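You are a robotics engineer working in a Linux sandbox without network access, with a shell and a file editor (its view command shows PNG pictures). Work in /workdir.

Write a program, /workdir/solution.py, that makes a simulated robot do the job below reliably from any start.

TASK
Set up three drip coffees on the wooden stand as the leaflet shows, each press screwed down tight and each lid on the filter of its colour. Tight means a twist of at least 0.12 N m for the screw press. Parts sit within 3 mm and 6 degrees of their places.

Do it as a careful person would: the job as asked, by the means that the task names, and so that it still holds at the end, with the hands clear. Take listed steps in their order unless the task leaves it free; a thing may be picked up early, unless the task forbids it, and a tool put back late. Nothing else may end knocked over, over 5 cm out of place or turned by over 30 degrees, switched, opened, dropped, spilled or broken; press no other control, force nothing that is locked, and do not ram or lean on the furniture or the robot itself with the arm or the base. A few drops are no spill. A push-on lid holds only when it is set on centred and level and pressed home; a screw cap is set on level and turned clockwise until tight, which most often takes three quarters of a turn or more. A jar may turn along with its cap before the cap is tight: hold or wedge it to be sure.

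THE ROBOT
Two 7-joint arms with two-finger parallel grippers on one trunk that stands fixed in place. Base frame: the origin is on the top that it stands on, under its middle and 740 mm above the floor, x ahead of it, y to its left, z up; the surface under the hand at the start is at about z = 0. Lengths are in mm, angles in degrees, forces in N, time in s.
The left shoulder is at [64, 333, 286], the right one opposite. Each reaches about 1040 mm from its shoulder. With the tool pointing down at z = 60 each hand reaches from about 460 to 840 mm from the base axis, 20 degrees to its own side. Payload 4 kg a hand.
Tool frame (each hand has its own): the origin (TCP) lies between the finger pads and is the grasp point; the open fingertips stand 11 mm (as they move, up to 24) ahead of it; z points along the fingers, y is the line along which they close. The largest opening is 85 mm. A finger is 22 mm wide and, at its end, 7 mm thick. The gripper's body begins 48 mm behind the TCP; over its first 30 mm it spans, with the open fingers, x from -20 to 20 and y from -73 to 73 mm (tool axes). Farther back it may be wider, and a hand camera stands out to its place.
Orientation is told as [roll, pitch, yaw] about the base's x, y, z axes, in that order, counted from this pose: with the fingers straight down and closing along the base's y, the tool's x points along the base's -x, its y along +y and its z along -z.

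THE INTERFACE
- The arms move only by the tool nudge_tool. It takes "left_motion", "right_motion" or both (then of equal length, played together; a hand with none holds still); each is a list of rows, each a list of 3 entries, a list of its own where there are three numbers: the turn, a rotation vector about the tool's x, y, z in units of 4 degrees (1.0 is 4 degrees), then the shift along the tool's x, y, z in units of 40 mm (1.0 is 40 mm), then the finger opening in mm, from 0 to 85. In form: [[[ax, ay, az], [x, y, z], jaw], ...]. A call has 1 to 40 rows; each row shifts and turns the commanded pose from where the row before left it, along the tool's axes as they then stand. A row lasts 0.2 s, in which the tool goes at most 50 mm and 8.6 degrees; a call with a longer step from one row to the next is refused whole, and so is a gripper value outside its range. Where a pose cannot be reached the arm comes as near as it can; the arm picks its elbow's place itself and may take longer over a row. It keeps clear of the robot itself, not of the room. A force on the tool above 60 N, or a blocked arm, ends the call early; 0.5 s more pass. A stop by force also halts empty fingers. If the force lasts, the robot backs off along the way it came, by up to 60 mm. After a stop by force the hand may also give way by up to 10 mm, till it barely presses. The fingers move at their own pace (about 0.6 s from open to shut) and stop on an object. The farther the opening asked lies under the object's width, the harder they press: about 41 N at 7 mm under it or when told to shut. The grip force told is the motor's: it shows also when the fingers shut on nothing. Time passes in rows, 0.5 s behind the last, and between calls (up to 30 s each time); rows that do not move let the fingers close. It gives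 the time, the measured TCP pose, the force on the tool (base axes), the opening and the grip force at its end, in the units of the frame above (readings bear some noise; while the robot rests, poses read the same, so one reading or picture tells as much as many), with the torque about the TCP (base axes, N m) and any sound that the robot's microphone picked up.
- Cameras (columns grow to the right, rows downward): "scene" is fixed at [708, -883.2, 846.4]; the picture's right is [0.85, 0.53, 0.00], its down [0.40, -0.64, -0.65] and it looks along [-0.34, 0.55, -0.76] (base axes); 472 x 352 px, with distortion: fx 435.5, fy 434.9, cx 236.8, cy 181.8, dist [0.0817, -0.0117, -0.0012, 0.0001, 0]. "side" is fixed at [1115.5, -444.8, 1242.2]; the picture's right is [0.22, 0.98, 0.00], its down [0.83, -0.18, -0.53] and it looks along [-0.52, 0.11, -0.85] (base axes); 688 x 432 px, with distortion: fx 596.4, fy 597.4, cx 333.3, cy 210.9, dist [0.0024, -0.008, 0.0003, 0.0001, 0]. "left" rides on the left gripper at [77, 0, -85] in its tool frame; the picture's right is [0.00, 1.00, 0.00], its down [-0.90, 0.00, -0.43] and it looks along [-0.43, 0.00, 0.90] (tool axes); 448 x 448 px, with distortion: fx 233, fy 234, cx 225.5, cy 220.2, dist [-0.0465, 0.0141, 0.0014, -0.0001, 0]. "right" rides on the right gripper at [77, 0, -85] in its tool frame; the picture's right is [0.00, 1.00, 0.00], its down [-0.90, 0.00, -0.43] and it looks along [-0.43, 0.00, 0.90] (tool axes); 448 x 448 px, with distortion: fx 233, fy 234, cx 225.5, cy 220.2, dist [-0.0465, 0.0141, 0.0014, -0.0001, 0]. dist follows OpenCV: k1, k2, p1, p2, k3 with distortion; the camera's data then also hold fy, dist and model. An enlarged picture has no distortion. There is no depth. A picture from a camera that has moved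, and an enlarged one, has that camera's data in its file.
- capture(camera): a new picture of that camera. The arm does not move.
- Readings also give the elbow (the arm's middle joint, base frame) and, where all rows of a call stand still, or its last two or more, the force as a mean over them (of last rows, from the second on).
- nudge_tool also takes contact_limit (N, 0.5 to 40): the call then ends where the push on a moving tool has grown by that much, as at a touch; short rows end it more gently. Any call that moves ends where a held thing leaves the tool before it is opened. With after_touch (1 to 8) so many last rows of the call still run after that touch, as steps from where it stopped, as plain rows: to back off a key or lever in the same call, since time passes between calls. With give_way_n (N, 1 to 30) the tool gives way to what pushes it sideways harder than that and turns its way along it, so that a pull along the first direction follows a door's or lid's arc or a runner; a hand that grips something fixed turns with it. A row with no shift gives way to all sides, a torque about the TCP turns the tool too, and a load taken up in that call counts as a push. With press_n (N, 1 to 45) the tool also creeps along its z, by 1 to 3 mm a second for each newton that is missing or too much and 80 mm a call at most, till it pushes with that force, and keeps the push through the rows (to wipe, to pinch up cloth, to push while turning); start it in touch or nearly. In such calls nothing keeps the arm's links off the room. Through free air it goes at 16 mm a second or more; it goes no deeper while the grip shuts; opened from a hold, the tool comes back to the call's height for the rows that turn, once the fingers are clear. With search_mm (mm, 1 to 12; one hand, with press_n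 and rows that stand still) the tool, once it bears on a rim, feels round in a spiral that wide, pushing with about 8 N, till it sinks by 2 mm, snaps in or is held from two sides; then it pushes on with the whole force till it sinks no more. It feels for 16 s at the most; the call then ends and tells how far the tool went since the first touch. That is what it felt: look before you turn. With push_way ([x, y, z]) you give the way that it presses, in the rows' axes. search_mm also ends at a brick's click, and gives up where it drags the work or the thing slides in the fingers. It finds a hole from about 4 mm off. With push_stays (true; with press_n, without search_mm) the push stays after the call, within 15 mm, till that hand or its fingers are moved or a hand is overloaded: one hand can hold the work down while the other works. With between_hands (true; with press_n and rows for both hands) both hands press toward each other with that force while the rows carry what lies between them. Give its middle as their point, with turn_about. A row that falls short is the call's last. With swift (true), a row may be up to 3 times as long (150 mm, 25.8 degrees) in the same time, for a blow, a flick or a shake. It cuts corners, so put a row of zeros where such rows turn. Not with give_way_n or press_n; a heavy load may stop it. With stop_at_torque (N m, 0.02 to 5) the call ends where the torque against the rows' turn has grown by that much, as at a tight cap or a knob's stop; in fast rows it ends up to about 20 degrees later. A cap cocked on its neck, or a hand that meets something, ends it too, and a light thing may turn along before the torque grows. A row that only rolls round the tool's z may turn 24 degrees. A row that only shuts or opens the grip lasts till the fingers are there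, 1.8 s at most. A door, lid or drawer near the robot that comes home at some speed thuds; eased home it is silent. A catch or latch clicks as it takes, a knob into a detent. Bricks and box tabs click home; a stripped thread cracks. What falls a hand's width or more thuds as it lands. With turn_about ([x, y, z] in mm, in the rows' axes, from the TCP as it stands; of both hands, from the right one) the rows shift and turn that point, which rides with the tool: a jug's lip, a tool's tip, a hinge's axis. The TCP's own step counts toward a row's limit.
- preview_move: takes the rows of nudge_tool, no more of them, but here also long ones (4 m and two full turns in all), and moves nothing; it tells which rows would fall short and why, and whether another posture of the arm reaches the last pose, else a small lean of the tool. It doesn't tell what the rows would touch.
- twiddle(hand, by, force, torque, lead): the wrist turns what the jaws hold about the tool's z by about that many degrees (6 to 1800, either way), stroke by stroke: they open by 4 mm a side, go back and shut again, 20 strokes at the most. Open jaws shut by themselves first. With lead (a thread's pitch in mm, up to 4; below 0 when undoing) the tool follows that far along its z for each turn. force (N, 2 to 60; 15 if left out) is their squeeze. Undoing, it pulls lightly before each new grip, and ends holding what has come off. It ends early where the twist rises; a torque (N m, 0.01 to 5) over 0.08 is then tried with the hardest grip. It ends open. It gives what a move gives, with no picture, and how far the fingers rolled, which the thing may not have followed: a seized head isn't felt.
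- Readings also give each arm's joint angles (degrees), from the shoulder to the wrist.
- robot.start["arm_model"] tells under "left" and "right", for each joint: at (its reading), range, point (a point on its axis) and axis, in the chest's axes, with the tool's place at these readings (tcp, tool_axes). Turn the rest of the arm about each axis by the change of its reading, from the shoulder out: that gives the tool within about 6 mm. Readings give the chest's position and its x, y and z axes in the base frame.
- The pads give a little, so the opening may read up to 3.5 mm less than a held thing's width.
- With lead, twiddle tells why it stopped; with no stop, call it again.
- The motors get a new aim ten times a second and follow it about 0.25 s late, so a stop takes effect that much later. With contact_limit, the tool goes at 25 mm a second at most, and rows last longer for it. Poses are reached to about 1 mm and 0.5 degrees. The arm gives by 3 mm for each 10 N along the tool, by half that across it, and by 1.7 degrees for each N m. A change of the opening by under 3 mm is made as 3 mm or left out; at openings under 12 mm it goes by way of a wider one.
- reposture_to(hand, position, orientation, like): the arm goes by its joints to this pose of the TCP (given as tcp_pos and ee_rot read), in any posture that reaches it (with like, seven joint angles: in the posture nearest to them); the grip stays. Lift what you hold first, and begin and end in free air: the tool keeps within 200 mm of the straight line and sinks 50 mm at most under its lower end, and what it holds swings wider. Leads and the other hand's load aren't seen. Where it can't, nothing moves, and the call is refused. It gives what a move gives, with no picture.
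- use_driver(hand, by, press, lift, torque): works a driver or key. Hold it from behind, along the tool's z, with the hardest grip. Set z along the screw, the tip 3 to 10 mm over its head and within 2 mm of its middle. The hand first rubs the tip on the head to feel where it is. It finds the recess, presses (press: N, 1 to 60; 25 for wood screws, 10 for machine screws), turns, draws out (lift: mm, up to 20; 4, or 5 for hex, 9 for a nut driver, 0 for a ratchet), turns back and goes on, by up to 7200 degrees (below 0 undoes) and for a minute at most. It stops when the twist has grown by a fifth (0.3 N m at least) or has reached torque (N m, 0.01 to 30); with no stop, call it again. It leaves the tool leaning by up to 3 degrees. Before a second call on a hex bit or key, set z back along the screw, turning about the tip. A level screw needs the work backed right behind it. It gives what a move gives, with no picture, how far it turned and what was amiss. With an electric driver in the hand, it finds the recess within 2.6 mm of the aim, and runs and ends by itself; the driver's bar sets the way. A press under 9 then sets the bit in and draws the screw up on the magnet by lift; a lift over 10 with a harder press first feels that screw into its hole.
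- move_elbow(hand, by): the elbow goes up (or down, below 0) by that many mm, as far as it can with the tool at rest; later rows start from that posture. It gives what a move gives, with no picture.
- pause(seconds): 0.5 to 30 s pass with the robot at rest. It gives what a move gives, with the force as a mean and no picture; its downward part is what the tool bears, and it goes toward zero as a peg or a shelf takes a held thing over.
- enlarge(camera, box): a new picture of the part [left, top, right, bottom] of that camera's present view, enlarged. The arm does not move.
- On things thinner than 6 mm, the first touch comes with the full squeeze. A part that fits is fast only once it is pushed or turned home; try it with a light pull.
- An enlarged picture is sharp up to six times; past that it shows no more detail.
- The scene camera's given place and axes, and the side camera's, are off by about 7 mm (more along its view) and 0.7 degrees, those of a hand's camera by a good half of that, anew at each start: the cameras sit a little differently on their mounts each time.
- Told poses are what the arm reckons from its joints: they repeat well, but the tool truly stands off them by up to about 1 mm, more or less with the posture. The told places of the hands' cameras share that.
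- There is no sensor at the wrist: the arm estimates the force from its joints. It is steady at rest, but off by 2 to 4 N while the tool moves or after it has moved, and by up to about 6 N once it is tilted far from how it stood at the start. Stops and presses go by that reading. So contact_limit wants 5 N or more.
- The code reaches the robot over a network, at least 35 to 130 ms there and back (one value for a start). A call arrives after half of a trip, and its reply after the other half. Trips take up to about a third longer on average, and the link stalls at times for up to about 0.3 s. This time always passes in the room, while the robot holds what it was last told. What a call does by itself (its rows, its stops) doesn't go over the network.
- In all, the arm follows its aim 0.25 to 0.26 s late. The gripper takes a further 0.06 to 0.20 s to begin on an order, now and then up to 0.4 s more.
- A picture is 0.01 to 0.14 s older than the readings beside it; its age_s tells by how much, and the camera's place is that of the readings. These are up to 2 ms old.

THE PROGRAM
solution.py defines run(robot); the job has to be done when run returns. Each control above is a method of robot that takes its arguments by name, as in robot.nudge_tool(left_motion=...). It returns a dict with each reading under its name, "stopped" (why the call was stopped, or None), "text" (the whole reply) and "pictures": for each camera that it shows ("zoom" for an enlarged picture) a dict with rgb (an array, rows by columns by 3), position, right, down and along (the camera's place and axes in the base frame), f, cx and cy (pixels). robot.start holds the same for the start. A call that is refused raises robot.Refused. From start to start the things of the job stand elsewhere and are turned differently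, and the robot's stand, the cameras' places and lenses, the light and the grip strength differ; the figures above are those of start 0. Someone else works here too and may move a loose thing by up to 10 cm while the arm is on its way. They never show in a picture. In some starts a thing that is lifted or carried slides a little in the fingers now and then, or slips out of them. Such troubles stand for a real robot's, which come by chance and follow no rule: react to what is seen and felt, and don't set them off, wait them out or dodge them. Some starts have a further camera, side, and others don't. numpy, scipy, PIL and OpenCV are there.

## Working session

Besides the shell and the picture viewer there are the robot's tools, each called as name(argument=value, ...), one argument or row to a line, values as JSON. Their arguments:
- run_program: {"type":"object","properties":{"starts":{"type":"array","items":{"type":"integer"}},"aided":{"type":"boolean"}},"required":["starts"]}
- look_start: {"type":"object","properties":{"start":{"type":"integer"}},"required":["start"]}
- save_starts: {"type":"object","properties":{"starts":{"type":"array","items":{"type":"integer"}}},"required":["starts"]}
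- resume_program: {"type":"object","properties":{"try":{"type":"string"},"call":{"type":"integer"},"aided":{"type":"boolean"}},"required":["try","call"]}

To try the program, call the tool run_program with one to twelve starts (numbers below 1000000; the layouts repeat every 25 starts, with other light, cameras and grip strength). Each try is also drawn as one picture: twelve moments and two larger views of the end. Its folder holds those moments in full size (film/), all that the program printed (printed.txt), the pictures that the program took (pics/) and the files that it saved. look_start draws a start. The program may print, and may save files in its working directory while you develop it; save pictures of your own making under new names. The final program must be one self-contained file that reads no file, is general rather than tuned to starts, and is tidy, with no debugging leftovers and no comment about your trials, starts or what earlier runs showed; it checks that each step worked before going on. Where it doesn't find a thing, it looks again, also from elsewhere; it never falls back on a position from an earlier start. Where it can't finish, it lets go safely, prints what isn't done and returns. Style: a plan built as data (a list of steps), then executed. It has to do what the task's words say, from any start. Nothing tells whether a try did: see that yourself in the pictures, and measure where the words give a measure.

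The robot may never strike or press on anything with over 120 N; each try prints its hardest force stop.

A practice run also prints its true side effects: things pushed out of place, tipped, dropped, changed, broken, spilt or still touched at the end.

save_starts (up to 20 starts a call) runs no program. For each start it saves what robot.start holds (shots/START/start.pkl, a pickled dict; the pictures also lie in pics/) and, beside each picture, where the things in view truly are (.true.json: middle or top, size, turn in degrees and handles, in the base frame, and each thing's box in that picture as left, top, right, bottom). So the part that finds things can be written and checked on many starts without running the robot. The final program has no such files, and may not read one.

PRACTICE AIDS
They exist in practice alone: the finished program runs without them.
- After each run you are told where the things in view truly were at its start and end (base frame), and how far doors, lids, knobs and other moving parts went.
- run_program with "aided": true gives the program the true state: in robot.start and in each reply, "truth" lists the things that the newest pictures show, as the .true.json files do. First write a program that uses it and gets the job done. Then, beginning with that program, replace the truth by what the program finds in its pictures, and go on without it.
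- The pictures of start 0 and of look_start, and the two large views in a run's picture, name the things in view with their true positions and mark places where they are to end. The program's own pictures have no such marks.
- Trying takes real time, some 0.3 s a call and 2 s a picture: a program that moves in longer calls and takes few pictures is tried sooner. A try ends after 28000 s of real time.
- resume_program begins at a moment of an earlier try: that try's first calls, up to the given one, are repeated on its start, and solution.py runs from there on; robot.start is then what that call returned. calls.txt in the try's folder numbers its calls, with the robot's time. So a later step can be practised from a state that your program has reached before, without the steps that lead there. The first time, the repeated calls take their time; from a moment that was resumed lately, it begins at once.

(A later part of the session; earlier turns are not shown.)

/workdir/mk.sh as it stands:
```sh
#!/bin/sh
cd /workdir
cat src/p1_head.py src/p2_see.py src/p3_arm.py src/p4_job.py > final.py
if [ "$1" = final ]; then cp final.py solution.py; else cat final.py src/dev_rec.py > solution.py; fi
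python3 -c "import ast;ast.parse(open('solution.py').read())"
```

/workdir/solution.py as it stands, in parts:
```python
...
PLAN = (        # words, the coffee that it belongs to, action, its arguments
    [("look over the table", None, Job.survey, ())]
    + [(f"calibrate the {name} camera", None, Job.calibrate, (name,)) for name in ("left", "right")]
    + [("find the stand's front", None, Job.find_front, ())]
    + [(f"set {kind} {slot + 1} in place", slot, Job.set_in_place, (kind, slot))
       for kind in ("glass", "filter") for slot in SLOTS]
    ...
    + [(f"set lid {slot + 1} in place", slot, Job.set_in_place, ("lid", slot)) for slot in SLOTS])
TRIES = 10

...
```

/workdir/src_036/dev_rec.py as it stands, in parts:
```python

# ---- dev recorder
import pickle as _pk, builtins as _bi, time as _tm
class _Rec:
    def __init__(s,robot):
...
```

run_program(
  starts=[13,14,15,16,17,18,19,20,21,22,23,24],
  aided=false,
)

```text
start 13: the program ran to its end; ended at 1329 s after 804 calls; force stops 0; side effects: none; picture: runs/036_start13/film.png
truly, at the start (base frame, mm): coffee stand middle [282.0, -281.0, 11.0], turned 118.0 degrees; milk glass middle [510.0, -83.0, 43.0], turned -73.0 degrees; red drip filter middle [237.0, 125.0, 30.0], turned 128.0 degrees; red filter lid middle [742.0, -251.0, 17.0], turned -7.0 degrees; milk glass middle [489.0, -235.0, 43.0], turned -164.0 degrees; gold drip filter middle [410.0, 5.0, 30.0], turned -163.0 degrees; gold filter lid middle [412.0, -525.0, 17.0], turned -60.0 degrees; milk glass middle [614.0, -183.0, 43.0], turned 103.0 degrees; teal drip filter middle [95.0, -97.0, 30.0], turned -93.0 degrees; teal filter lid middle [572.0, -523.0, 17.0], turned 139.0 degrees; screw press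 middle [472.0, -449.0, 23.0], turned -152.0 degrees; screw press middle [800.0, -430.0, 23.0], turned -97.0 degrees; screw press middle [610.0, -346.0, 23.0], turned 140.0 degrees; leaflet middle [658.0, 68.0, 133.0], turned -45.0 degrees
truly, at the end (base frame, mm): coffee stand middle [283.0, -281.0, 11.0], turned 118.0 degrees; milk glass middle [335.0, -384.0, 53.0], turned -133.0 degrees; red drip filter middle [336.0, -384.0, 119.0], turned 116.0 degrees; red filter lid middle [337.0, -383.0, 160.0], turned -23.0 degrees; milk glass middle [282.0, -282.0, 53.0], turned 160.0 degrees; gold drip filter middle [283.0, -283.0, 119.0], turned 117.0 degrees; gold filter lid middle [283.0, -282.0, 160.0], turned -15.0 degrees; milk glass middle [228.0, -180.0, 53.0], turned -154.0 degrees; teal drip filter middle [228.0, -179.0, 119.0], turned -64.0 degrees; teal filter lid middle [229.0, -179.0, 160.0], turned -161.0 degrees; screw press middle [283.0, -283.0, 133.0], turned 177.0 degrees; screw press middle [228.0, -179.0, 133.0], turned 56.0 degrees; screw press middle [336.0, -384.0, 133.0], turned -94.0 degrees
Press 1 is tight, with a twist of 0.18 N m.
Press 2 is tight, with a twist of 0.22 N m.
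Press 3 is tight, with a twist of 0.22 N m.
All three coffees are set up.

start 14: the program ran to its end; ended at 1397 s after 838 calls; force stops 0; side effects: none; picture: runs/036_start14/film.png
truly, at the start (base frame, mm): coffee stand middle [219.0, -135.0, 11.0], turned -45.0 degrees; milk glass middle [230.0, 26.0, 43.0], turned 33.0 degrees; red drip filter middle [83.0, 81.0, 30.0], turned 132.0 degrees; red filter lid middle [599.0, -251.0, 17.0], turned -127.0 degrees; milk glass middle [340.0, -107.0, 43.0], turned 50.0 degrees; gold drip filter middle [6.0, 197.0, 30.0], turned -66.0 degrees; gold filter lid middle [458.0, -416.0, 17.0], turned 97.0 degrees; milk glass middle [432.0, -245.0, 43.0], turned 52.0 degrees; teal drip filter middle [-78.0, -131.0, 30.0], turned 90.0 degrees; teal filter lid middle [479.0, -103.0, 17.0], turned 91.0 degrees; screw press middle [281.0, -350.0, 23.0], turned 69.0 degrees; screw press middle [69.0, -165.0, 23.0], turned 126.0 degrees; screw press middle [376.0, -22.0, 23.0], turned 52.0 degrees; leaflet middle [510.0, 130.0, 133.0], turned -45.0 degrees
truly, at the end (base frame, mm): coffee stand middle [219.0, -135.0, 11.0], turned -45.0 degrees; milk glass middle [219.0, -136.0, 53.0], turned 14.0 degrees; red drip filter middle [139.0, -53.0, 119.0], turned 133.0 degrees; red filter lid middle [140.0, -53.0, 160.0], turned -67.0 degrees; milk glass middle [139.0, -53.0, 53.0], turned 20.0 degrees; gold drip filter middle [220.0, -135.0, 119.0], turned -45.0 degrees; gold filter lid middle [221.0, -136.0, 160.0], turned 157.0 degrees; milk glass middle [301.0, -216.0, 53.0], turned 33.0 degrees; teal drip filter middle [300.0, -216.0, 119.0], turned -46.0 degrees; teal filter lid middle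 [301.0, -216.0, 160.0], turned 90.0 degrees; screw press middle [300.0, -216.0, 133.0], turned 103.0 degrees; screw press middle [220.0, -135.0, 133.0], turned 165.0 degrees; screw press middle [139.0, -53.0, 133.0], turned 104.0 degrees; leaflet middle [510.0, 130.0, 133.0], turned -45.0 degrees
set filter 3 in place: the right arm finds no clear way
set filter 3 in place: the right arm finds no clear way
set filter 3 in place: the right arm finds no clear way
Press 1 is tight, with a twist of 0.18 N m.
Press 2 is tight, with a twist of 0.24 N m.
Press 3 is tight, with a twist of 0.21 N m.
All three coffees are set up.

start 15: the program ran to its end; ended at 544 s after 307 calls; force stops 0; side effects: none; picture: runs/036_start15/film.png
truly, at the start (base frame, mm): coffee stand middle [163.0, -512.0, 11.0], turned 44.0 degrees; milk glass middle [276.0, -188.0, 43.0], turned 126.0 degrees; red drip filter middle [70.0, -159.0, 30.0], turned 70.0 degrees; red filter lid middle [624.0, -568.0, 17.0], turned 16.0 degrees; milk glass middle [305.0, -311.0, 43.0], turned 108.0 degrees; gold drip filter middle [252.0, 95.0, 30.0], turned -170.0 degrees; gold filter lid middle [481.0, -558.0, 17.0], turned 68.0 degrees; milk glass middle [212.0, -53.0, 43.0], turned -136.0 degrees; teal drip filter middle [-10.0, -460.0, 30.0], turned -60.0 degrees; teal filter lid middle [405.0, -415.0, 17.0], turned -47.0 degrees; screw press middle [352.0, -580.0, 23.0], turned -161.0 degrees; screw press middle [389.0, -201.0, 23.0], turned -14.0 degrees; screw press middle [520.0, -445.0, 23.0], turned 55.0 degrees; leaflet middle [532.0, -99.0, 133.0], turned -42.0 degrees
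truly, at the end (base frame, mm): coffee stand middle [163.0, -512.0, 11.0], turned 44.0 degrees; milk glass middle [276.0, -188.0, 43.0], turned 126.0 degrees; red drip filter middle [70.0, -159.0, 30.0], turned 70.0 degrees; red filter lid middle [624.0, -568.0, 17.0], turned 16.0 degrees; milk glass middle [305.0, -311.0, 43.0], turned 108.0 degrees; gold drip filter middle [252.0, 95.0, 30.0], turned -170.0 degrees; gold filter lid middle [481.0, -558.0, 17.0], turned 68.0 degrees; milk glass middle [212.0, -53.0, 43.0], turned -136.0 degrees; teal drip filter middle [-10.0, -460.0, 30.0], turned -60.0 degrees; teal filter lid middle [405.0, -415.0, 17.0], turned -47.0 degrees; screw press middle [352.0, -580.0, 23.0], turned -161.0 degrees; screw press middle [389.0, -201.0, 23.0], turned -14.0 degrees; screw press middle [520.0, -445.0, 23.0], turned 55.0 degrees
look over the table: the stand or the leaflet is not to be seen
look over the table: the stand or the leaflet is not to be seen
look over the table: the stand or the leaflet is not to be seen
look over the table: the stand or the leaflet is not to be seen
look over the table: the stand or the leaflet is not to be seen
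look over the table: the stand or the leaflet is not to be seen
look over the table: the stand or the leaflet is not to be seen
look over the table: the stand or the leaflet is not to be seen
look over the table: the stand or the leaflet is not to be seen
look over the table: the stand or the leaflet is not to be seen
Not done: look over the table; calibrate the left camera; calibrate the right camera; find the stand's front; set glass 1 in place; set glass 2 in place; set glass 3 in place; set filter 1 in place; set filter 2 in place; set filter 3 in place; set press 1 in place; screw press 1 tight; set press 2 in place; screw press 2 tight; set press 3 in place; screw press 3 tight; set lid 1 in place; set lid 2 in place; set lid 3 in place

start 16: the program ran to its end; ended at 1478 s after 894 calls; force stops 0; side effects: none; picture: runs/036_start16/film.png
truly, at the start (base frame, mm): coffee stand middle [343.0, -237.0, 11.0], turned 153.0 degrees; milk glass middle [415.0, -9.0, 43.0], turned 128.0 degrees; red drip filter middle [272.0, 44.0, 30.0], turned 133.0 degrees; red filter lid middle [612.0, -146.0, 17.0], turned 38.0 degrees; milk glass middle [453.0, -107.0, 43.0], turned -43.0 degrees; gold drip filter middle [160.0, 178.0, 30.0], turned -158.0 degrees; gold filter lid middle [765.0, -429.0, 17.0], turned -63.0 degrees; milk glass middle [517.0, -182.0, 43.0], turned -66.0 degrees; teal drip filter middle [132.0, -61.0, 30.0], turned -73.0 degrees; teal filter lid middle [496.0, -429.0, 17.0], turned -36.0 degrees; screw press middle [611.0, -415.0, 23.0], turned 20.0 degrees; screw press middle [535.0, -44.0, 23.0], turned 2.0 degrees; screw press middle [670.0, -312.0, 23.0], turned -156.0 degrees; leaflet middle [643.0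, 77.0, 133.0], turned -45.0 degrees
truly, at the end (base frame, mm): coffee stand middle [344.0, -237.0, 11.0], turned 152.0 degrees; milk glass middle [445.0, -291.0, 53.0], turned 43.0 degrees; red drip filter middle [446.0, -292.0, 119.0], turned -29.0 degrees; red filter lid middle [445.0, -291.0, 160.0], turned 23.0 degrees; milk glass middle [242.0, -185.0, 53.0], turned -91.0 degrees; gold drip filter middle [344.0, -238.0, 119.0], turned 152.0 degrees; gold filter lid middle [344.0, -238.0, 160.0], turned 38.0 degrees; milk glass middle [344.0, -238.0, 53.0], turned -71.0 degrees; teal drip filter middle [242.0, -185.0, 119.0], turned -29.0 degrees; teal filter lid middle [241.0, -185.0, 160.0], turned 24.0 degrees; screw press middle [242.0, -185.0, 133.0], turned 77.0 degrees; screw press middle [446.0, -292.0, 133.0], turned -59.0 degrees; screw press middle [344.0, -238.0, 133.0], turned -179.0 degrees
calibrate the left camera: the teal filter is not where it was
set filter 1 in place: the right arm was stopped: stopped in row 18 (right hand): the held thing left the tool; the commanded pose is now the measured one
Press 1 is tight, with a twist of 0.24 N m.
set press 2 in place: the right arm was stopped: stopped in row 4 (right hand): the held thing left the tool; the commanded pose is now the measured one
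Press 2 is tight, with a twist of 0.23 N m.
Press 3 is tight, with a twist of 0.19 N m.
All three coffees are set up.

start 17: the program ran to its end; ended at 1392 s after 836 calls; force stops 0; side effects: none; picture: runs/036_start17/film.png
truly, at the start (base frame, mm): coffee stand middle [328.0, -333.0, 11.0], turned 125.0 degrees; milk glass middle [502.0, -26.0, 43.0], turned -45.0 degrees; red drip filter middle [221.0, 53.0, 30.0], turned 157.0 degrees; red filter lid middle [563.0, -295.0, 17.0], turned 70.0 degrees; milk glass middle [574.0, -115.0, 43.0], turned -173.0 degrees; gold drip filter middle [346.0, 184.0, 30.0], turned -114.0 degrees; gold filter lid middle [571.0, -484.0, 17.0], turned -32.0 degrees; milk glass middle [360.0, -111.0, 43.0], turned -89.0 degrees; teal drip filter middle [161.0, -83.0, 30.0], turned -43.0 degrees; teal filter lid middle [470.0, -188.0, 17.0], turned 109.0 degrees; screw press middle [466.0, -545.0, 23.0], turned -81.0 degrees; screw press middle [663.0, -404.0, 23.0], turned -99.0 degrees; screw press middle [672.0, -215.0, 23.0], turned 80.0 degrees; leaflet middle [653.0, 50.0, 133.0], turned -46.0 degrees
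truly, at the end (base frame, mm): coffee stand middle [329.0, -333.0, 11.0], turned 125.0 degrees; milk glass middle [394.0, -426.0, 53.0], turned -91.0 degrees; red drip filter middle [394.0, -426.0, 119.0], turned 124.0 degrees; red filter lid middle [394.0, -426.0, 160.0], turned 55.0 degrees; milk glass middle [328.0, -332.0, 53.0], turned 130.0 degrees; gold drip filter middle [328.0, -332.0, 119.0], turned 124.0 degrees; gold filter lid middle [328.0, -332.0, 160.0], turned -17.0 degrees; milk glass middle [261.0, -240.0, 53.0], turned -121.0 degrees; teal drip filter middle [261.0, -239.0, 119.0], turned -56.0 degrees; teal filter lid middle [262.0, -239.0, 160.0], turned 124.0 degrees; screw press middle [394.0, -426.0, 133.0], turned 95.0 degrees; screw press middle [261.0, -239.0, 133.0], turned 20.0 degrees; screw press middle [328.0, -332.0, 133.0], turned -41.0 degrees
set filter 1 in place: the right arm was stopped: stopped in row 5 (right hand): the held thing left the tool; the commanded pose is now the measured one
Press 1 is tight, with a twist of 0.22 N m.
Press 2 is tight, with a twist of 0.26 N m.
Press 3 is tight, with a twist of 0.20 N m.
All three coffees are set up.

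start 18: the program ran to its end; ended at 1372 s after 879 calls; force stops 0; side effects: none; picture: runs/036_start18/film.png
truly, at the start (base frame, mm): coffee stand middle [155.0, -169.0, 11.0], turned -1.0 degrees; milk glass middle [457.0, -387.0, 43.0], turned 169.0 degrees; red drip filter middle [240.0, -2.0, 30.0], turned 178.0 degrees; red filter lid middle [294.0, -508.0, 17.0], turned 143.0 degrees; milk glass middle [301.0, -356.0, 43.0], turned -4.0 degrees; gold drip filter middle [553.0, 76.0, 30.0], turned -49.0 degrees; gold filter lid middle [334.0, -716.0, 17.0], turned 101.0 degrees; milk glass middle [496.0, -272.0, 43.0], turned 102.0 degrees; teal drip filter middle [481.0, -149.0, 30.0], turned 26.0 degrees; teal filter lid middle [403.0, -549.0, 17.0], turned 152.0 degrees; screw press middle [165.0, -692.0, 23.0], turned -28.0 degrees; screw press middle [90.0, -580.0, 23.0], turned 8.0 degrees; screw press middle [165.0, -385.0, 23.0], turned 21.0 degrees; leaflet middle [659.0, -250.0, 133.0], turned -90.0 degrees
truly, at the end (base frame, mm): coffee stand middle [155.0, -169.0, 11.0], turned -1.0 degrees; milk glass middle [154.0, -169.0, 53.0], turned -148.0 degrees; red drip filter middle [40.0, -165.0, 119.0], turned 60.0 degrees; red filter lid middle [294.0, -508.0, 17.0], turned 143.0 degrees; milk glass middle [40.0, -165.0, 53.0], turned -79.0 degrees; gold drip filter middle [154.0, -169.0, 119.0], turned -2.0 degrees; gold filter lid middle [154.0, -170.0, 160.0], turned -139.0 degrees; milk glass middle [269.0, -171.0, 53.0], turned 106.0 degrees; teal drip filter middle [268.0, -171.0, 119.0], turned -2.0 degrees; teal filter lid middle [269.0, -172.0, 160.0], turned -148.0 degrees; screw press middle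 [40.0, -165.0, 139.0], turned 90.0 degrees; screw press middle [154.0, -169.0, 133.0], turned 117.0 degrees; screw press middle [268.0, -171.0, 133.0], turned 88.0 degrees
screw press 1 tight: the fingers did not get the tab
screw press 1 tight: the fingers did not get the tab
screw press 1 tight: the fingers did not get the tab
screw press 1 tight: the fingers did not get the tab
screw press 1 tight: the fingers did not get the tab
screw press 1 tight: the fingers did not get the tab
screw press 1 tight: the fingers did not get the tab
screw press 1 tight: the fingers did not get the tab
screw press 1 tight: the fingers did not get the tab
screw press 1 tight: the fingers did not get the tab
set press 2 in place: the right arm was stopped: stopped in row 11 (right hand): the held thing left the tool; the commanded pose is now the measured one
Press 2 is tight, with a twist of 0.20 N m.
set press 3 in place: the press needs another grasp
Press 3 is tight, with a twist of 0.21 N m.
Not done: screw press 1 tight; set lid 1 in place

start 19: the program ran to its end; ended at 1311 s after 806 calls; force stops 0; side effects: none; picture: runs/036_start19/film.png
truly, at the start (base frame, mm): coffee stand middle [360.0, -206.0, 11.0], turned -45.0 degrees; milk glass middle [465.0, -151.0, 43.0], turned -52.0 degrees; red drip filter middle [418.0, -7.0, 30.0], turned 122.0 degrees; red filter lid middle [591.0, -335.0, 17.0], turned -66.0 degrees; milk glass middle [548.0, -90.0, 43.0], turned -167.0 degrees; gold drip filter middle [245.0, 163.0, 30.0], turned 22.0 degrees; gold filter lid middle [706.0, -512.0, 17.0], turned 12.0 degrees; milk glass middle [265.0, -318.0, 43.0], turned 83.0 degrees; teal drip filter middle [164.0, -223.0, 30.0], turned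 -40.0 degrees; teal filter lid middle [445.0, -549.0, 17.0], turned -125.0 degrees; screw press middle [715.0, -365.0, 23.0], turned 139.0 degrees; screw press middle [360.0, -392.0, 23.0], turned 162.0 degrees; screw press middle [598.0, -590.0, 23.0], turned 84.0 degrees; leaflet middle [648.0, 43.0, 133.0], turned -45.0 degrees
truly, at the end (base frame, mm): coffee stand middle [361.0, -205.0, 11.0], turned -45.0 degrees; milk glass middle [361.0, -205.0, 53.0], turned -85.0 degrees; red drip filter middle [280.0, -123.0, 119.0], turned 133.0 degrees; red filter lid middle [281.0, -124.0, 160.0], turned -21.0 degrees; milk glass middle [280.0, -124.0, 53.0], turned -171.0 degrees; gold drip filter middle [361.0, -205.0, 119.0], turned -46.0 degrees; gold filter lid middle [361.0, -206.0, 160.0], turned 57.0 degrees; milk glass middle [442.0, -288.0, 53.0], turned 64.0 degrees; teal drip filter middle [441.0, -288.0, 119.0], turned -46.0 degrees; teal filter lid middle [441.0, -288.0, 160.0], turned -95.0 degrees; screw press middle [361.0, -205.0, 133.0], turned -167.0 degrees; screw press middle [441.0, -288.0, 133.0], turned 165.0 degrees; screw press middle [280.0, -123.0, 133.0], turned -107.0 degrees
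Press 1 is tight, with a twist of 0.23 N m.
Press 2 is tight, with a twist of 0.22 N m.
Press 3 is tight, with a twist of 0.27 N m.
All three coffees are set up.

start 20: the program ran to its end; ended at 1363 s after 823 calls; force stops 0; side effects: none; picture: runs/036_start20/film.png
truly, at the start (base frame, mm): coffee stand middle [289.0, -135.0, 11.0], turned -45.0 degrees; milk glass middle [358.0, 114.0, 43.0], turned -34.0 degrees; red drip filter middle [73.0, 114.0, 30.0], turned -135.0 degrees; red filter lid middle [677.0, -311.0, 17.0], turned 57.0 degrees; milk glass middle [660.0, -156.0, 43.0], turned 0.0 degrees; gold drip filter middle [209.0, 164.0, 30.0], turned -31.0 degrees; gold filter lid middle [168.0, -230.0, 17.0], turned -84.0 degrees; milk glass middle [366.0, -43.0, 43.0], turned -48.0 degrees; teal drip filter middle [73.0, -112.0, 30.0], turned -78.0 degrees; teal filter lid middle [411.0, -418.0, 17.0], turned -177.0 degrees; screw press middle [335.0, -352.0, 23.0], turned -145.0 degrees; screw press middle [458.0, -112.0, 23.0], turned -69.0 degrees; screw press middle [542.0, -197.0, 23.0], turned 164.0 degrees; leaflet middle [554.0, 170.0, 133.0], turned -46.0 degrees
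truly, at the end (base frame, mm): coffee stand middle [290.0, -134.0, 11.0], turned -45.0 degrees; milk glass middle [289.0, -135.0, 53.0], turned -97.0 degrees; red drip filter middle [209.0, -53.0, 119.0], turned 134.0 degrees; red filter lid middle [209.0, -53.0, 160.0], turned 118.0 degrees; milk glass middle [371.0, -216.0, 53.0], turned -18.0 degrees; gold drip filter middle [290.0, -135.0, 119.0], turned 134.0 degrees; gold filter lid middle [289.0, -136.0, 160.0], turned -130.0 degrees; milk glass middle [209.0, -53.0, 53.0], turned -99.0 degrees; teal drip filter middle [371.0, -216.0, 119.0], turned -46.0 degrees; teal filter lid middle [371.0, -216.0, 160.0], turned -146.0 degrees; screw press middle [371.0, -216.0, 133.0], turned -166.0 degrees; screw press middle [290.0, -135.0, 133.0], turned -136.0 degrees; screw press middle [209.0, -53.0, 133.0], turned 164.0 degrees; leaflet middle [554.0, 170.0, 133.0], turned -46.0 degrees
Press 1 is tight, with a twist of 0.19 N m.
Press 2 is tight, with a twist of 0.19 N m.
Press 3 is tight, with a twist of 0.19 N m.
All three coffees are set up.

start 21: the program ran to its end; ended at 53 s after 34 calls; force stops 0; side effects: none; picture: runs/036_start21/film.png
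truly, at the start (base frame, mm): coffee stand middle [602.0, 226.0, 11.0], turned -89.0 degrees; milk glass middle [472.0, 12.0, 43.0], turned -96.0 degrees; red drip filter middle [765.0, 58.0, 30.0], turned -93.0 degrees; red filter lid middle [114.0, 44.0, 17.0], turned -167.0 degrees; milk glass middle [483.0, 116.0, 43.0], turned 156.0 degrees; gold drip filter middle [892.0, 20.0, 30.0], turned -88.0 degrees; gold filter lid middle [262.0, 100.0, 17.0], turned 25.0 degrees; milk glass middle [363.0, -43.0, 43.0], turned -132.0 degrees; teal drip filter middle [754.0, 221.0, 30.0], turned 87.0 degrees; teal filter lid middle [152.0, -55.0, 17.0], turned 132.0 degrees; screw press middle [384.0, 90.0, 23.0], turned -127.0 degrees; screw press middle [302.0, 231.0, 23.0], turned -32.0 degrees; screw press middle [486.0, 225.0, 23.0], turned -11.0 degrees; leaflet middle [578.0, -252.0, 133.0], turned -175.0 degrees
truly, at the end (base frame, mm): coffee stand middle [602.0, 226.0, 11.0], turned -89.0 degrees; milk glass middle [472.0, 12.0, 43.0], turned -96.0 degrees; red drip filter middle [765.0, 58.0, 30.0], turned -93.0 degrees; red filter lid middle [114.0, 44.0, 17.0], turned -167.0 degrees; milk glass middle [483.0, 116.0, 43.0], turned 156.0 degrees; gold drip filter middle [892.0, 20.0, 30.0], turned -88.0 degrees; gold filter lid middle [262.0, 100.0, 17.0], turned 25.0 degrees; milk glass middle [363.0, -43.0, 43.0], turned -132.0 degrees; teal drip filter middle [754.0, 221.0, 30.0], turned 87.0 degrees; teal filter lid middle [152.0, -55.0, 17.0], turned 132.0 degrees; screw press middle [384.0, 90.0, 23.0], turned -127.0 degrees; screw press middle [302.0, 231.0, 23.0], turned -32.0 degrees; screw press middle [486.0, 225.0, 23.0], turned -11.0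 degrees
calibrate the left camera: the right arm finds no clear way
calibrate the left camera: the right arm finds no clear way
calibrate the left camera: the right arm finds no clear way
calibrate the left camera: the right arm finds no clear way
calibrate the left camera: the right arm finds no clear way
calibrate the left camera: the right arm finds no clear way
calibrate the left camera: the right arm finds no clear way
calibrate the left camera: the right arm finds no clear way
calibrate the left camera: the right arm finds no clear way
calibrate the left camera: the right arm finds no clear way
Not done: calibrate the left camera; calibrate the right camera; find the stand's front; set glass 1 in place; set glass 2 in place; set glass 3 in place; set filter 1 in place; set filter 2 in place; set filter 3 in place; set press 1 in place; screw press 1 tight; set press 2 in place; screw press 2 tight; set press 3 in place; screw press 3 tight; set lid 1 in place; set lid 2 in place; set lid 3 in place

start 22: the program ran to its end; ended at 1339 s after 823 calls; force stops 0; side effects: none; picture: runs/036_start22/film.png
truly, at the start (base frame, mm): coffee stand middle [360.0, -206.0, 11.0], turned -45.0 degrees; milk glass middle [122.0, 3.0, 43.0], turned -28.0 degrees; red drip filter middle [205.0, 69.0, 30.0], turned 50.0 degrees; red filter lid middle [718.0, -282.0, 17.0], turned 87.0 degrees; milk glass middle [563.0, -234.0, 43.0], turned -142.0 degrees; gold drip filter middle [444.0, 24.0, 30.0], turned 15.0 degrees; gold filter lid middle [517.0, -513.0, 17.0], turned 58.0 degrees; milk glass middle [393.0, -82.0, 43.0], turned 40.0 degrees; teal drip filter middle [250.0, -348.0, 30.0], turned 109.0 degrees; teal filter lid middle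 [500.0, -141.0, 17.0], turned -93.0 degrees; screw press middle [400.0, -392.0, 23.0], turned 102.0 degrees; screw press middle [763.0, -431.0, 23.0], turned -151.0 degrees; screw press middle [640.0, -371.0, 23.0], turned 57.0 degrees; leaflet middle [642.0, 76.0, 133.0], turned -45.0 degrees
truly, at the end (base frame, mm): coffee stand middle [361.0, -205.0, 11.0], turned -45.0 degrees; milk glass middle [442.0, -286.0, 53.0], turned -77.0 degrees; red drip filter middle [280.0, -123.0, 119.0], turned -46.0 degrees; red filter lid middle [281.0, -123.0, 160.0], turned 132.0 degrees; milk glass middle [361.0, -204.0, 53.0], turned -159.0 degrees; gold drip filter middle [361.0, -205.0, 119.0], turned -46.0 degrees; gold filter lid middle [361.0, -205.0, 160.0], turned 103.0 degrees; milk glass middle [280.0, -123.0, 53.0], turned 19.0 degrees; teal drip filter middle [443.0, -286.0, 119.0], turned 134.0 degrees; teal filter lid middle [443.0, -286.0, 160.0], turned -124.0 degrees; screw press middle [361.0, -205.0, 133.0], turned -168.0 degrees; screw press middle [443.0, -286.0, 133.0], turned -165.0 degrees; screw press middle [280.0, -123.0, 133.0], turned -27.0 degrees
Press 1 is tight, with a twist of 0.24 N m.
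Press 2 is tight, with a twist of 0.19 N m.
Press 3 is tight, with a twist of 0.24 N m.
All three coffees are set up.

start 23: the program ran to its end; ended at 1366 s after 828 calls; force stops 0; side effects: none; picture: runs/036_start23/film.png
truly, at the start (base frame, mm): coffee stand middle [385.0, -170.0, 11.0], turned -47.0 degrees; milk glass middle [120.0, 104.0, 43.0], turned 27.0 degrees; red drip filter middle [151.0, -16.0, 30.0], turned -45.0 degrees; red filter lid middle [811.0, -327.0, 17.0], turned -6.0 degrees; milk glass middle [519.0, -101.0, 43.0], turned 99.0 degrees; gold drip filter middle [354.0, 40.0, 30.0], turned 127.0 degrees; gold filter lid middle [306.0, -441.0, 17.0], turned 42.0 degrees; milk glass middle [633.0, -240.0, 43.0], turned -39.0 degrees; teal drip filter middle [265.0, -315.0, 30.0], turned 79.0 degrees; teal filter lid middle [620.0, -419.0, 17.0], turned -141.0 degrees; screw press middle [524.0, -350.0, 23.0], turned -56.0 degrees; screw press middle [559.0, -481.0, 23.0], turned -42.0 degrees; screw press middle [476.0, -597.0, 23.0], turned 39.0 degrees; leaflet middle [665.0, 63.0, 133.0], turned -45.0 degrees
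truly, at the end (base frame, mm): coffee stand middle [385.0, -169.0, 11.0], turned -47.0 degrees; milk glass middle [464.0, -253.0, 53.0], turned -67.0 degrees; red drip filter middle [307.0, -85.0, 119.0], turned -47.0 degrees; red filter lid middle [307.0, -85.0, 160.0], turned 84.0 degrees; milk glass middle [307.0, -85.0, 53.0], turned 91.0 degrees; gold drip filter middle [387.0, -169.0, 119.0], turned 133.0 degrees; gold filter lid middle [387.0, -169.0, 160.0], turned 103.0 degrees; milk glass middle [386.0, -170.0, 53.0], turned -54.0 degrees; teal drip filter middle [464.0, -253.0, 119.0], turned -47.0 degrees; teal filter lid middle [464.0, -253.0, 160.0], turned -110.0 degrees; screw press middle [464.0, -253.0, 133.0], turned -122.0 degrees; screw press middle [307.0, -85.0, 133.0], turned 28.0 degrees; screw press middle [387.0, -169.0, 133.0], turned 133.0 degrees
calibrate the left camera: the gold filter is not where it was
Press 1 is tight, with a twist of 0.21 N m.
Press 2 is tight, with a twist of 0.25 N m.
Press 3 is tight, with a twist of 0.17 N m.
All three coffees are set up.

start 24: the program ran to its end; ended at 1259 s after 805 calls; force stops 0; side effects: none; picture: runs/036_start24/film.png
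truly, at the start (base frame, mm): coffee stand middle [374.0, -192.0, 11.0], turned -42.0 degrees; milk glass middle [624.0, -167.0, 43.0], turned 130.0 degrees; red drip filter middle [203.0, 46.0, 30.0], turned -50.0 degrees; red filter lid middle [682.0, -412.0, 17.0], turned -68.0 degrees; milk glass middle [441.0, -64.0, 43.0], turned -135.0 degrees; gold drip filter middle [341.0, 110.0, 30.0], turned 131.0 degrees; gold filter lid middle [544.0, -374.0, 17.0], turned 138.0 degrees; milk glass middle [686.0, -278.0, 43.0], turned 148.0 degrees; teal drip filter middle [115.0, -58.0, 30.0], turned -32.0 degrees; teal filter lid middle [269.0, -385.0, 17.0], turned 128.0 degrees; screw press middle [571.0, -503.0, 23.0], turned -37.0 degrees; screw press middle [521.0, -140.0, 23.0], turned -152.0 degrees; screw press middle [578.0, -87.0, 23.0], turned -134.0 degrees; leaflet middle [703.0, 10.0, 133.0], turned -44.0 degrees
truly, at the end (base frame, mm): coffee stand middle [374.0, -192.0, 11.0], turned -42.0 degrees; milk glass middle [375.0, -191.0, 53.0], turned 107.0 degrees; red drip filter middle [290.0, -114.0, 119.0], turned -43.0 degrees; red filter lid middle [290.0, -114.0, 160.0], turned -23.0 degrees; milk glass middle [290.0, -113.0, 53.0], turned -168.0 degrees; gold drip filter middle [375.0, -192.0, 119.0], turned 137.0 degrees; gold filter lid middle [375.0, -192.0, 160.0], turned 168.0 degrees; milk glass middle [461.0, -269.0, 53.0], turned 142.0 degrees; teal drip filter middle [461.0, -269.0, 119.0], turned -43.0 degrees; teal filter lid middle [461.0, -269.0, 160.0], turned 160.0 degrees; screw press middle [290.0, -114.0, 133.0], turned 107.0 degrees; screw press middle [375.0, -192.0, 133.0], turned -43.0 degrees; screw press middle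 [461.0, -269.0, 133.0], turned -179.0 degrees
Press 1 is tight, with a twist of 0.23 N m.
Press 2 is tight, with a twist of 0.27 N m.
Press 3 is tight, with a twist of 0.23 N m.
All three coffees are set up.
```

```bash
cd /workdir; ls runs/036_start15 runs/036_start15/pics | head -30; cmp final.py solution.py
```

```text
runs/036_start15:
calls.txt
film
film.png
pics
printed.txt
solution.py

runs/036_start15/pics:
000_left.json
000_left.png
000_right.json
000_right.png
000_scene.json
000_scene.png
000_side.json
000_side.png
007_left.json
007_left.png
008_zoom.json
008_zoom.png
010_zoom.json
010_zoom.png
011_zoom.json
011_zoom.png
012_zoom.json
012_zoom.png
013_zoom.json
013_zoom.png
014_zoom.json
```

look_start(
  start=15,
)

```text
t: 0.0
left_tcp_pos: [376.2, -1.4, 243.6]
left_ee_rot: [0.0, -0.1, -0.1]
left_ft_force: [0.0, 0.0, 0.0]
left_wrist_torque: [0.0, 0.0, 0.0]
left_width: 85.2
left_finger_force: 0.1
left_joint angles: [30.0, 25.6, -24.3, 88.2, 11.1, 68.6, 123.8]
left_elbow: [218.2, 246.0, 667.1]
right_tcp_pos: [392.3, -505.3, 319.8]
right_ee_rot: [0.0, 0.0, 0.0]
right_ft_force: [0.0, 0.0, 0.0]
right_wrist_torque: [0.0, 0.0, 0.0]
right_width: 85.2
right_finger_force: 0.1
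right_joint angles: [-5.3, 9.6, 27.3, 94.4, -4.5, 77.1, -146.7]
right_elbow: [131.9, -342.9, 699.8]
chest position: [0.0, 0.0, 285.6]
chest axes: [[1.0, 0.0002, 0.0], [-0.0002, 1.0, 0.0], [0.0, 0.0, 1.0]]
pictures: runs/037_start15/pics/000_scene.png, runs/037_start15/pics/000_right.png, runs/037_start15/pics/000_left.png, runs/037_start15/pics/000_side.png
```

look_start(
  start=21,
)

```text
t: 0.0
left_tcp_pos: [435.9, 448.8, 246.4]
left_ee_rot: [0.0, -0.1, -0.1]
left_ft_force: [0.0, 0.0, 0.0]
left_wrist_torque: [0.0, 0.0, 0.0]
left_width: 85.3
left_finger_force: 0.1
left_joint angles: [24.1, 20.7, 56.6, 101.8, -18.6, 67.5, -141.9]
left_elbow: [203.0, 275.1, 677.9]
right_tcp_pos: [376.2, 10.8, 308.4]
right_ee_rot: [0.0, 0.0, 0.0]
right_ft_force: [0.0, 0.0, 0.0]
right_wrist_torque: [0.0, 0.0, 0.0]
right_width: 85.3
right_finger_force: 0.1
right_joint angles: [47.0, 21.7, 0.0, 79.1, 0.0, 79.1, 133.0]
right_elbow: [170.1, -220.0, 677.1]
chest position: [-0.0, -0.1, 285.8]
chest axes: [[1.0, 0.0, 0.0], [0.0, 1.0, 0.0], [0.0, 0.0, 1.0]]
pictures: runs/038_start21/pics/000_scene.png, runs/038_start21/pics/000_right.png, runs/038_start21/pics/000_left.png, runs/038_start21/pics/000_side.png
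```

look_start(
  start=18,
)

```text
t: 0.0
left_tcp_pos: [539.7, -63.0, 298.8]
left_ee_rot: [-0.1, 0.0, 0.0]
left_ft_force: [0.0, 0.0, 0.0]
left_wrist_torque: [0.0, 0.0, 0.0]
left_width: 85.2
left_finger_force: 0.0
left_joint angles: [40.3, 46.8, 3.6, 36.8, -2.7, 96.3, 141.9]
left_elbow: [298.0, 135.0, 572.9]
right_tcp_pos: [414.9, -470.1, 334.8]
right_ee_rot: [0.0, 0.0, 0.0]
right_ft_force: [0.0, 0.0, 0.0]
right_wrist_torque: [0.0, 0.0, 0.0]
right_width: 85.2
right_finger_force: 0.1
right_joint angles: [19.6, 12.3, 51.9, 91.7, -9.8, 80.8, -146.8]
right_elbow: [152.1, -305.9, 696.0]
chest position: [0.1, 0.1, 285.8]
chest axes: [[1.0, -0.0004, 0.0], [0.0004, 1.0, 0.0], [0.0, 0.0, 1.0]]
pictures: runs/039_start18/pics/000_scene.png, runs/039_start18/pics/000_right.png, runs/039_start18/pics/000_left.png, runs/039_start18/pics/000_side.png
```

```bash
cd /workdir && python3 - <<'E'
import cv2,numpy as np
rows=[]
for d in ('037_start15','038_start21','039_start18'):
    a=cv2.imread(f'runs/{d}/pics/000_side.png'); b=cv2.imread(f'runs/{d}/pics/000_scene.png')
    a=cv2.resize(a,(764,480)); b=cv2.resize(b,(644,480)); rows.append(np.hstack([a,b]))
cv2.imwrite('tmp/o.png',np.vstack(rows))
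E
```

```text
(no output)
```

View /workdir/tmp/o.png

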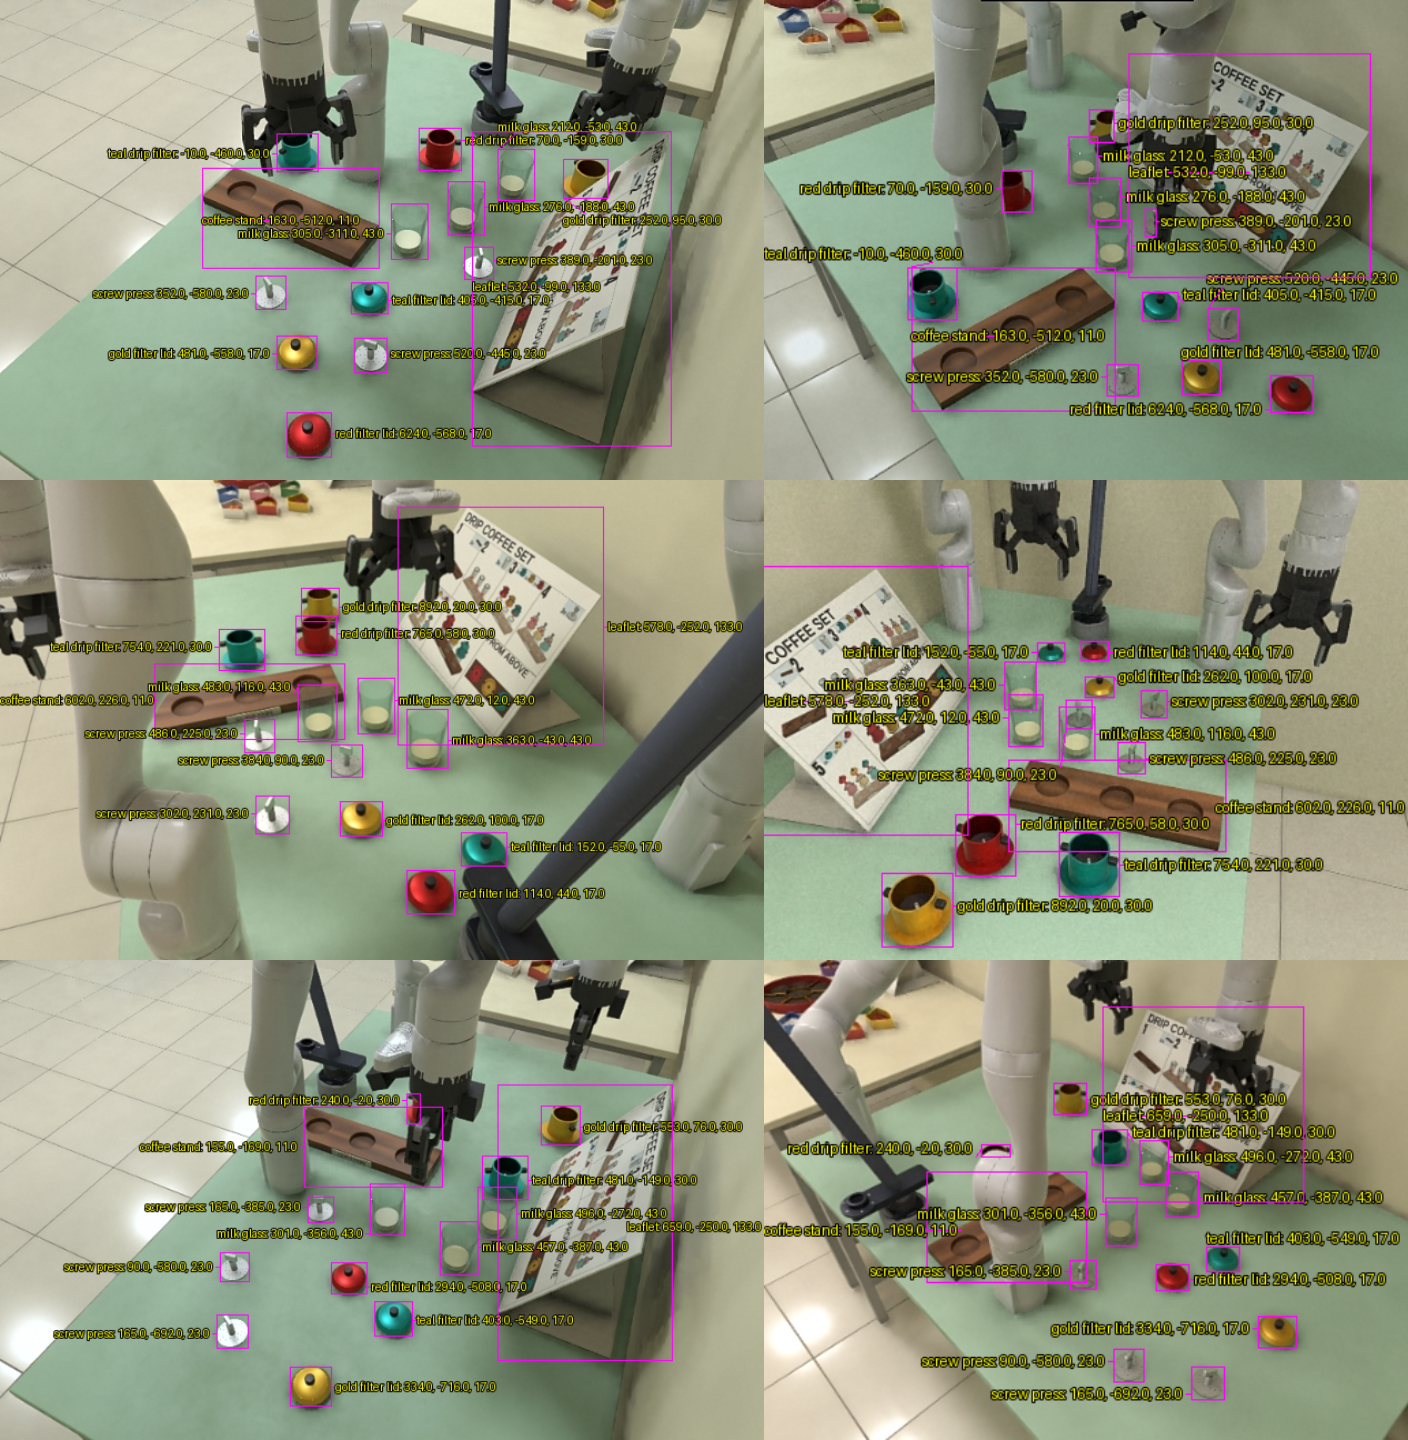

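```bash
cd /workdir && head -5 runs/036_start18/calls.txt | cut -c1-250; grep -c . runs/036_start18/calls.txt; sed -n '255,300p' runs/036_start18/calls.txt | cut -c1-170; ls runs/036_start15/pics | grep -v json | grep -v zoom | head -30 | tr '\n' ' '; cat runs/036_start15/pics/007_left.json
```

```text
1 0.2 s preview_move
2 6.0 s nudge_tool
3 6.1 s preview_move
4 11.7 s nudge_tool
5 11.7 s capture
879
255 397.7 s preview_move
256 399.1 s nudge_tool
257 399.1 s enlarge
258 399.4 s preview_move
259 400.3 s nudge_tool
260 402.7 s nudge_tool
261 403.8 s nudge_tool
262 405.2 s nudge_tool
263 405.6 s preview_move
264 414.2 s nudge_tool
265 415.3 s nudge_tool
266 415.4 s enlarge
267 415.7 s preview_move
268 418.8 s nudge_tool
269 418.9 s enlarge
270 420.7 s nudge_tool
271 422.6 s nudge_tool
272 423.8 s nudge_tool
273 424.9 s nudge_tool
274 425.7 s nudge_tool
275 425.7 s enlarge
276 427.4 s preview_move
277 436.1 s nudge_tool
278 437.2 s nudge_tool
279 437.4 s preview_move
280 439.7 s nudge_tool
281 439.8 s capture
282 440.9 s enlarge
283 441.1 s preview_move
284 442.4 s nudge_tool
285 442.5 s enlarge
286 442.6 s preview_move
287 444.1 s nudge_tool
288 446.4 s nudge_tool
289 447.4 s nudge_tool
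290 448.8 s nudge_tool
291 449.5 s preview_move
292 458.1 s nudge_tool
293 466.6 s nudge_tool
294 469.0 s nudge_tool
295 469.0 s enlarge
296 472.4 s move_elbow
297 472.5 s preview_move
298 475.3 s nudge_tool
299 475.4 s enlarge
300 476.6 s nudge_tool
000_left.png 000_right.png 000_scene.png 000_side.png 007_left.png 020_left.png 034_left.png 038_left.png 041_left.png 045_left.png 063_left.png 067_left.png 071_left.png 074_left.png 087_left.png 091_left.png 095_left.png 098_left.png 116_left.png 120_left.png 123_left.png 127_left.png 131_left.png 135_left.png 138_left.png 142_left.png 147_left.png 151_left.png 154_left.png 158_left.png {"position": [365.1, 24.4, 461.1], "right": [-0.7039, -0.7103, -0.0008], "down": [-0.6984, 0.6921, 0.1825], "along": [-0.1291, 0.129, -0.9832], "f": 233.0, "cx": 225.5, "cy": 220.2, "fy": 234.0, "dist": [-0.0465, 0.0141, 0.0014, -0.0001, 0], "model": "radial", "age_s": 0.034}
```

```bash
cd /workdir && ./mk.sh && sed -i 's/^TRIES = 10/TRIES = 2/' solution.py && python3 - <<'E'
s=open('/workdir/solution.py').read()
s=s.replace('\n\n# ---- dev recorder','\nPLAN=PLAN[:12]\n\n# ---- dev recorder'); open('/workdir/solution.py','w').write(s)
E
grep -n "^PLAN=\|^TRIES" solution.py
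```

```text
1830:TRIES = 2
1862:PLAN=PLAN[:12]
```

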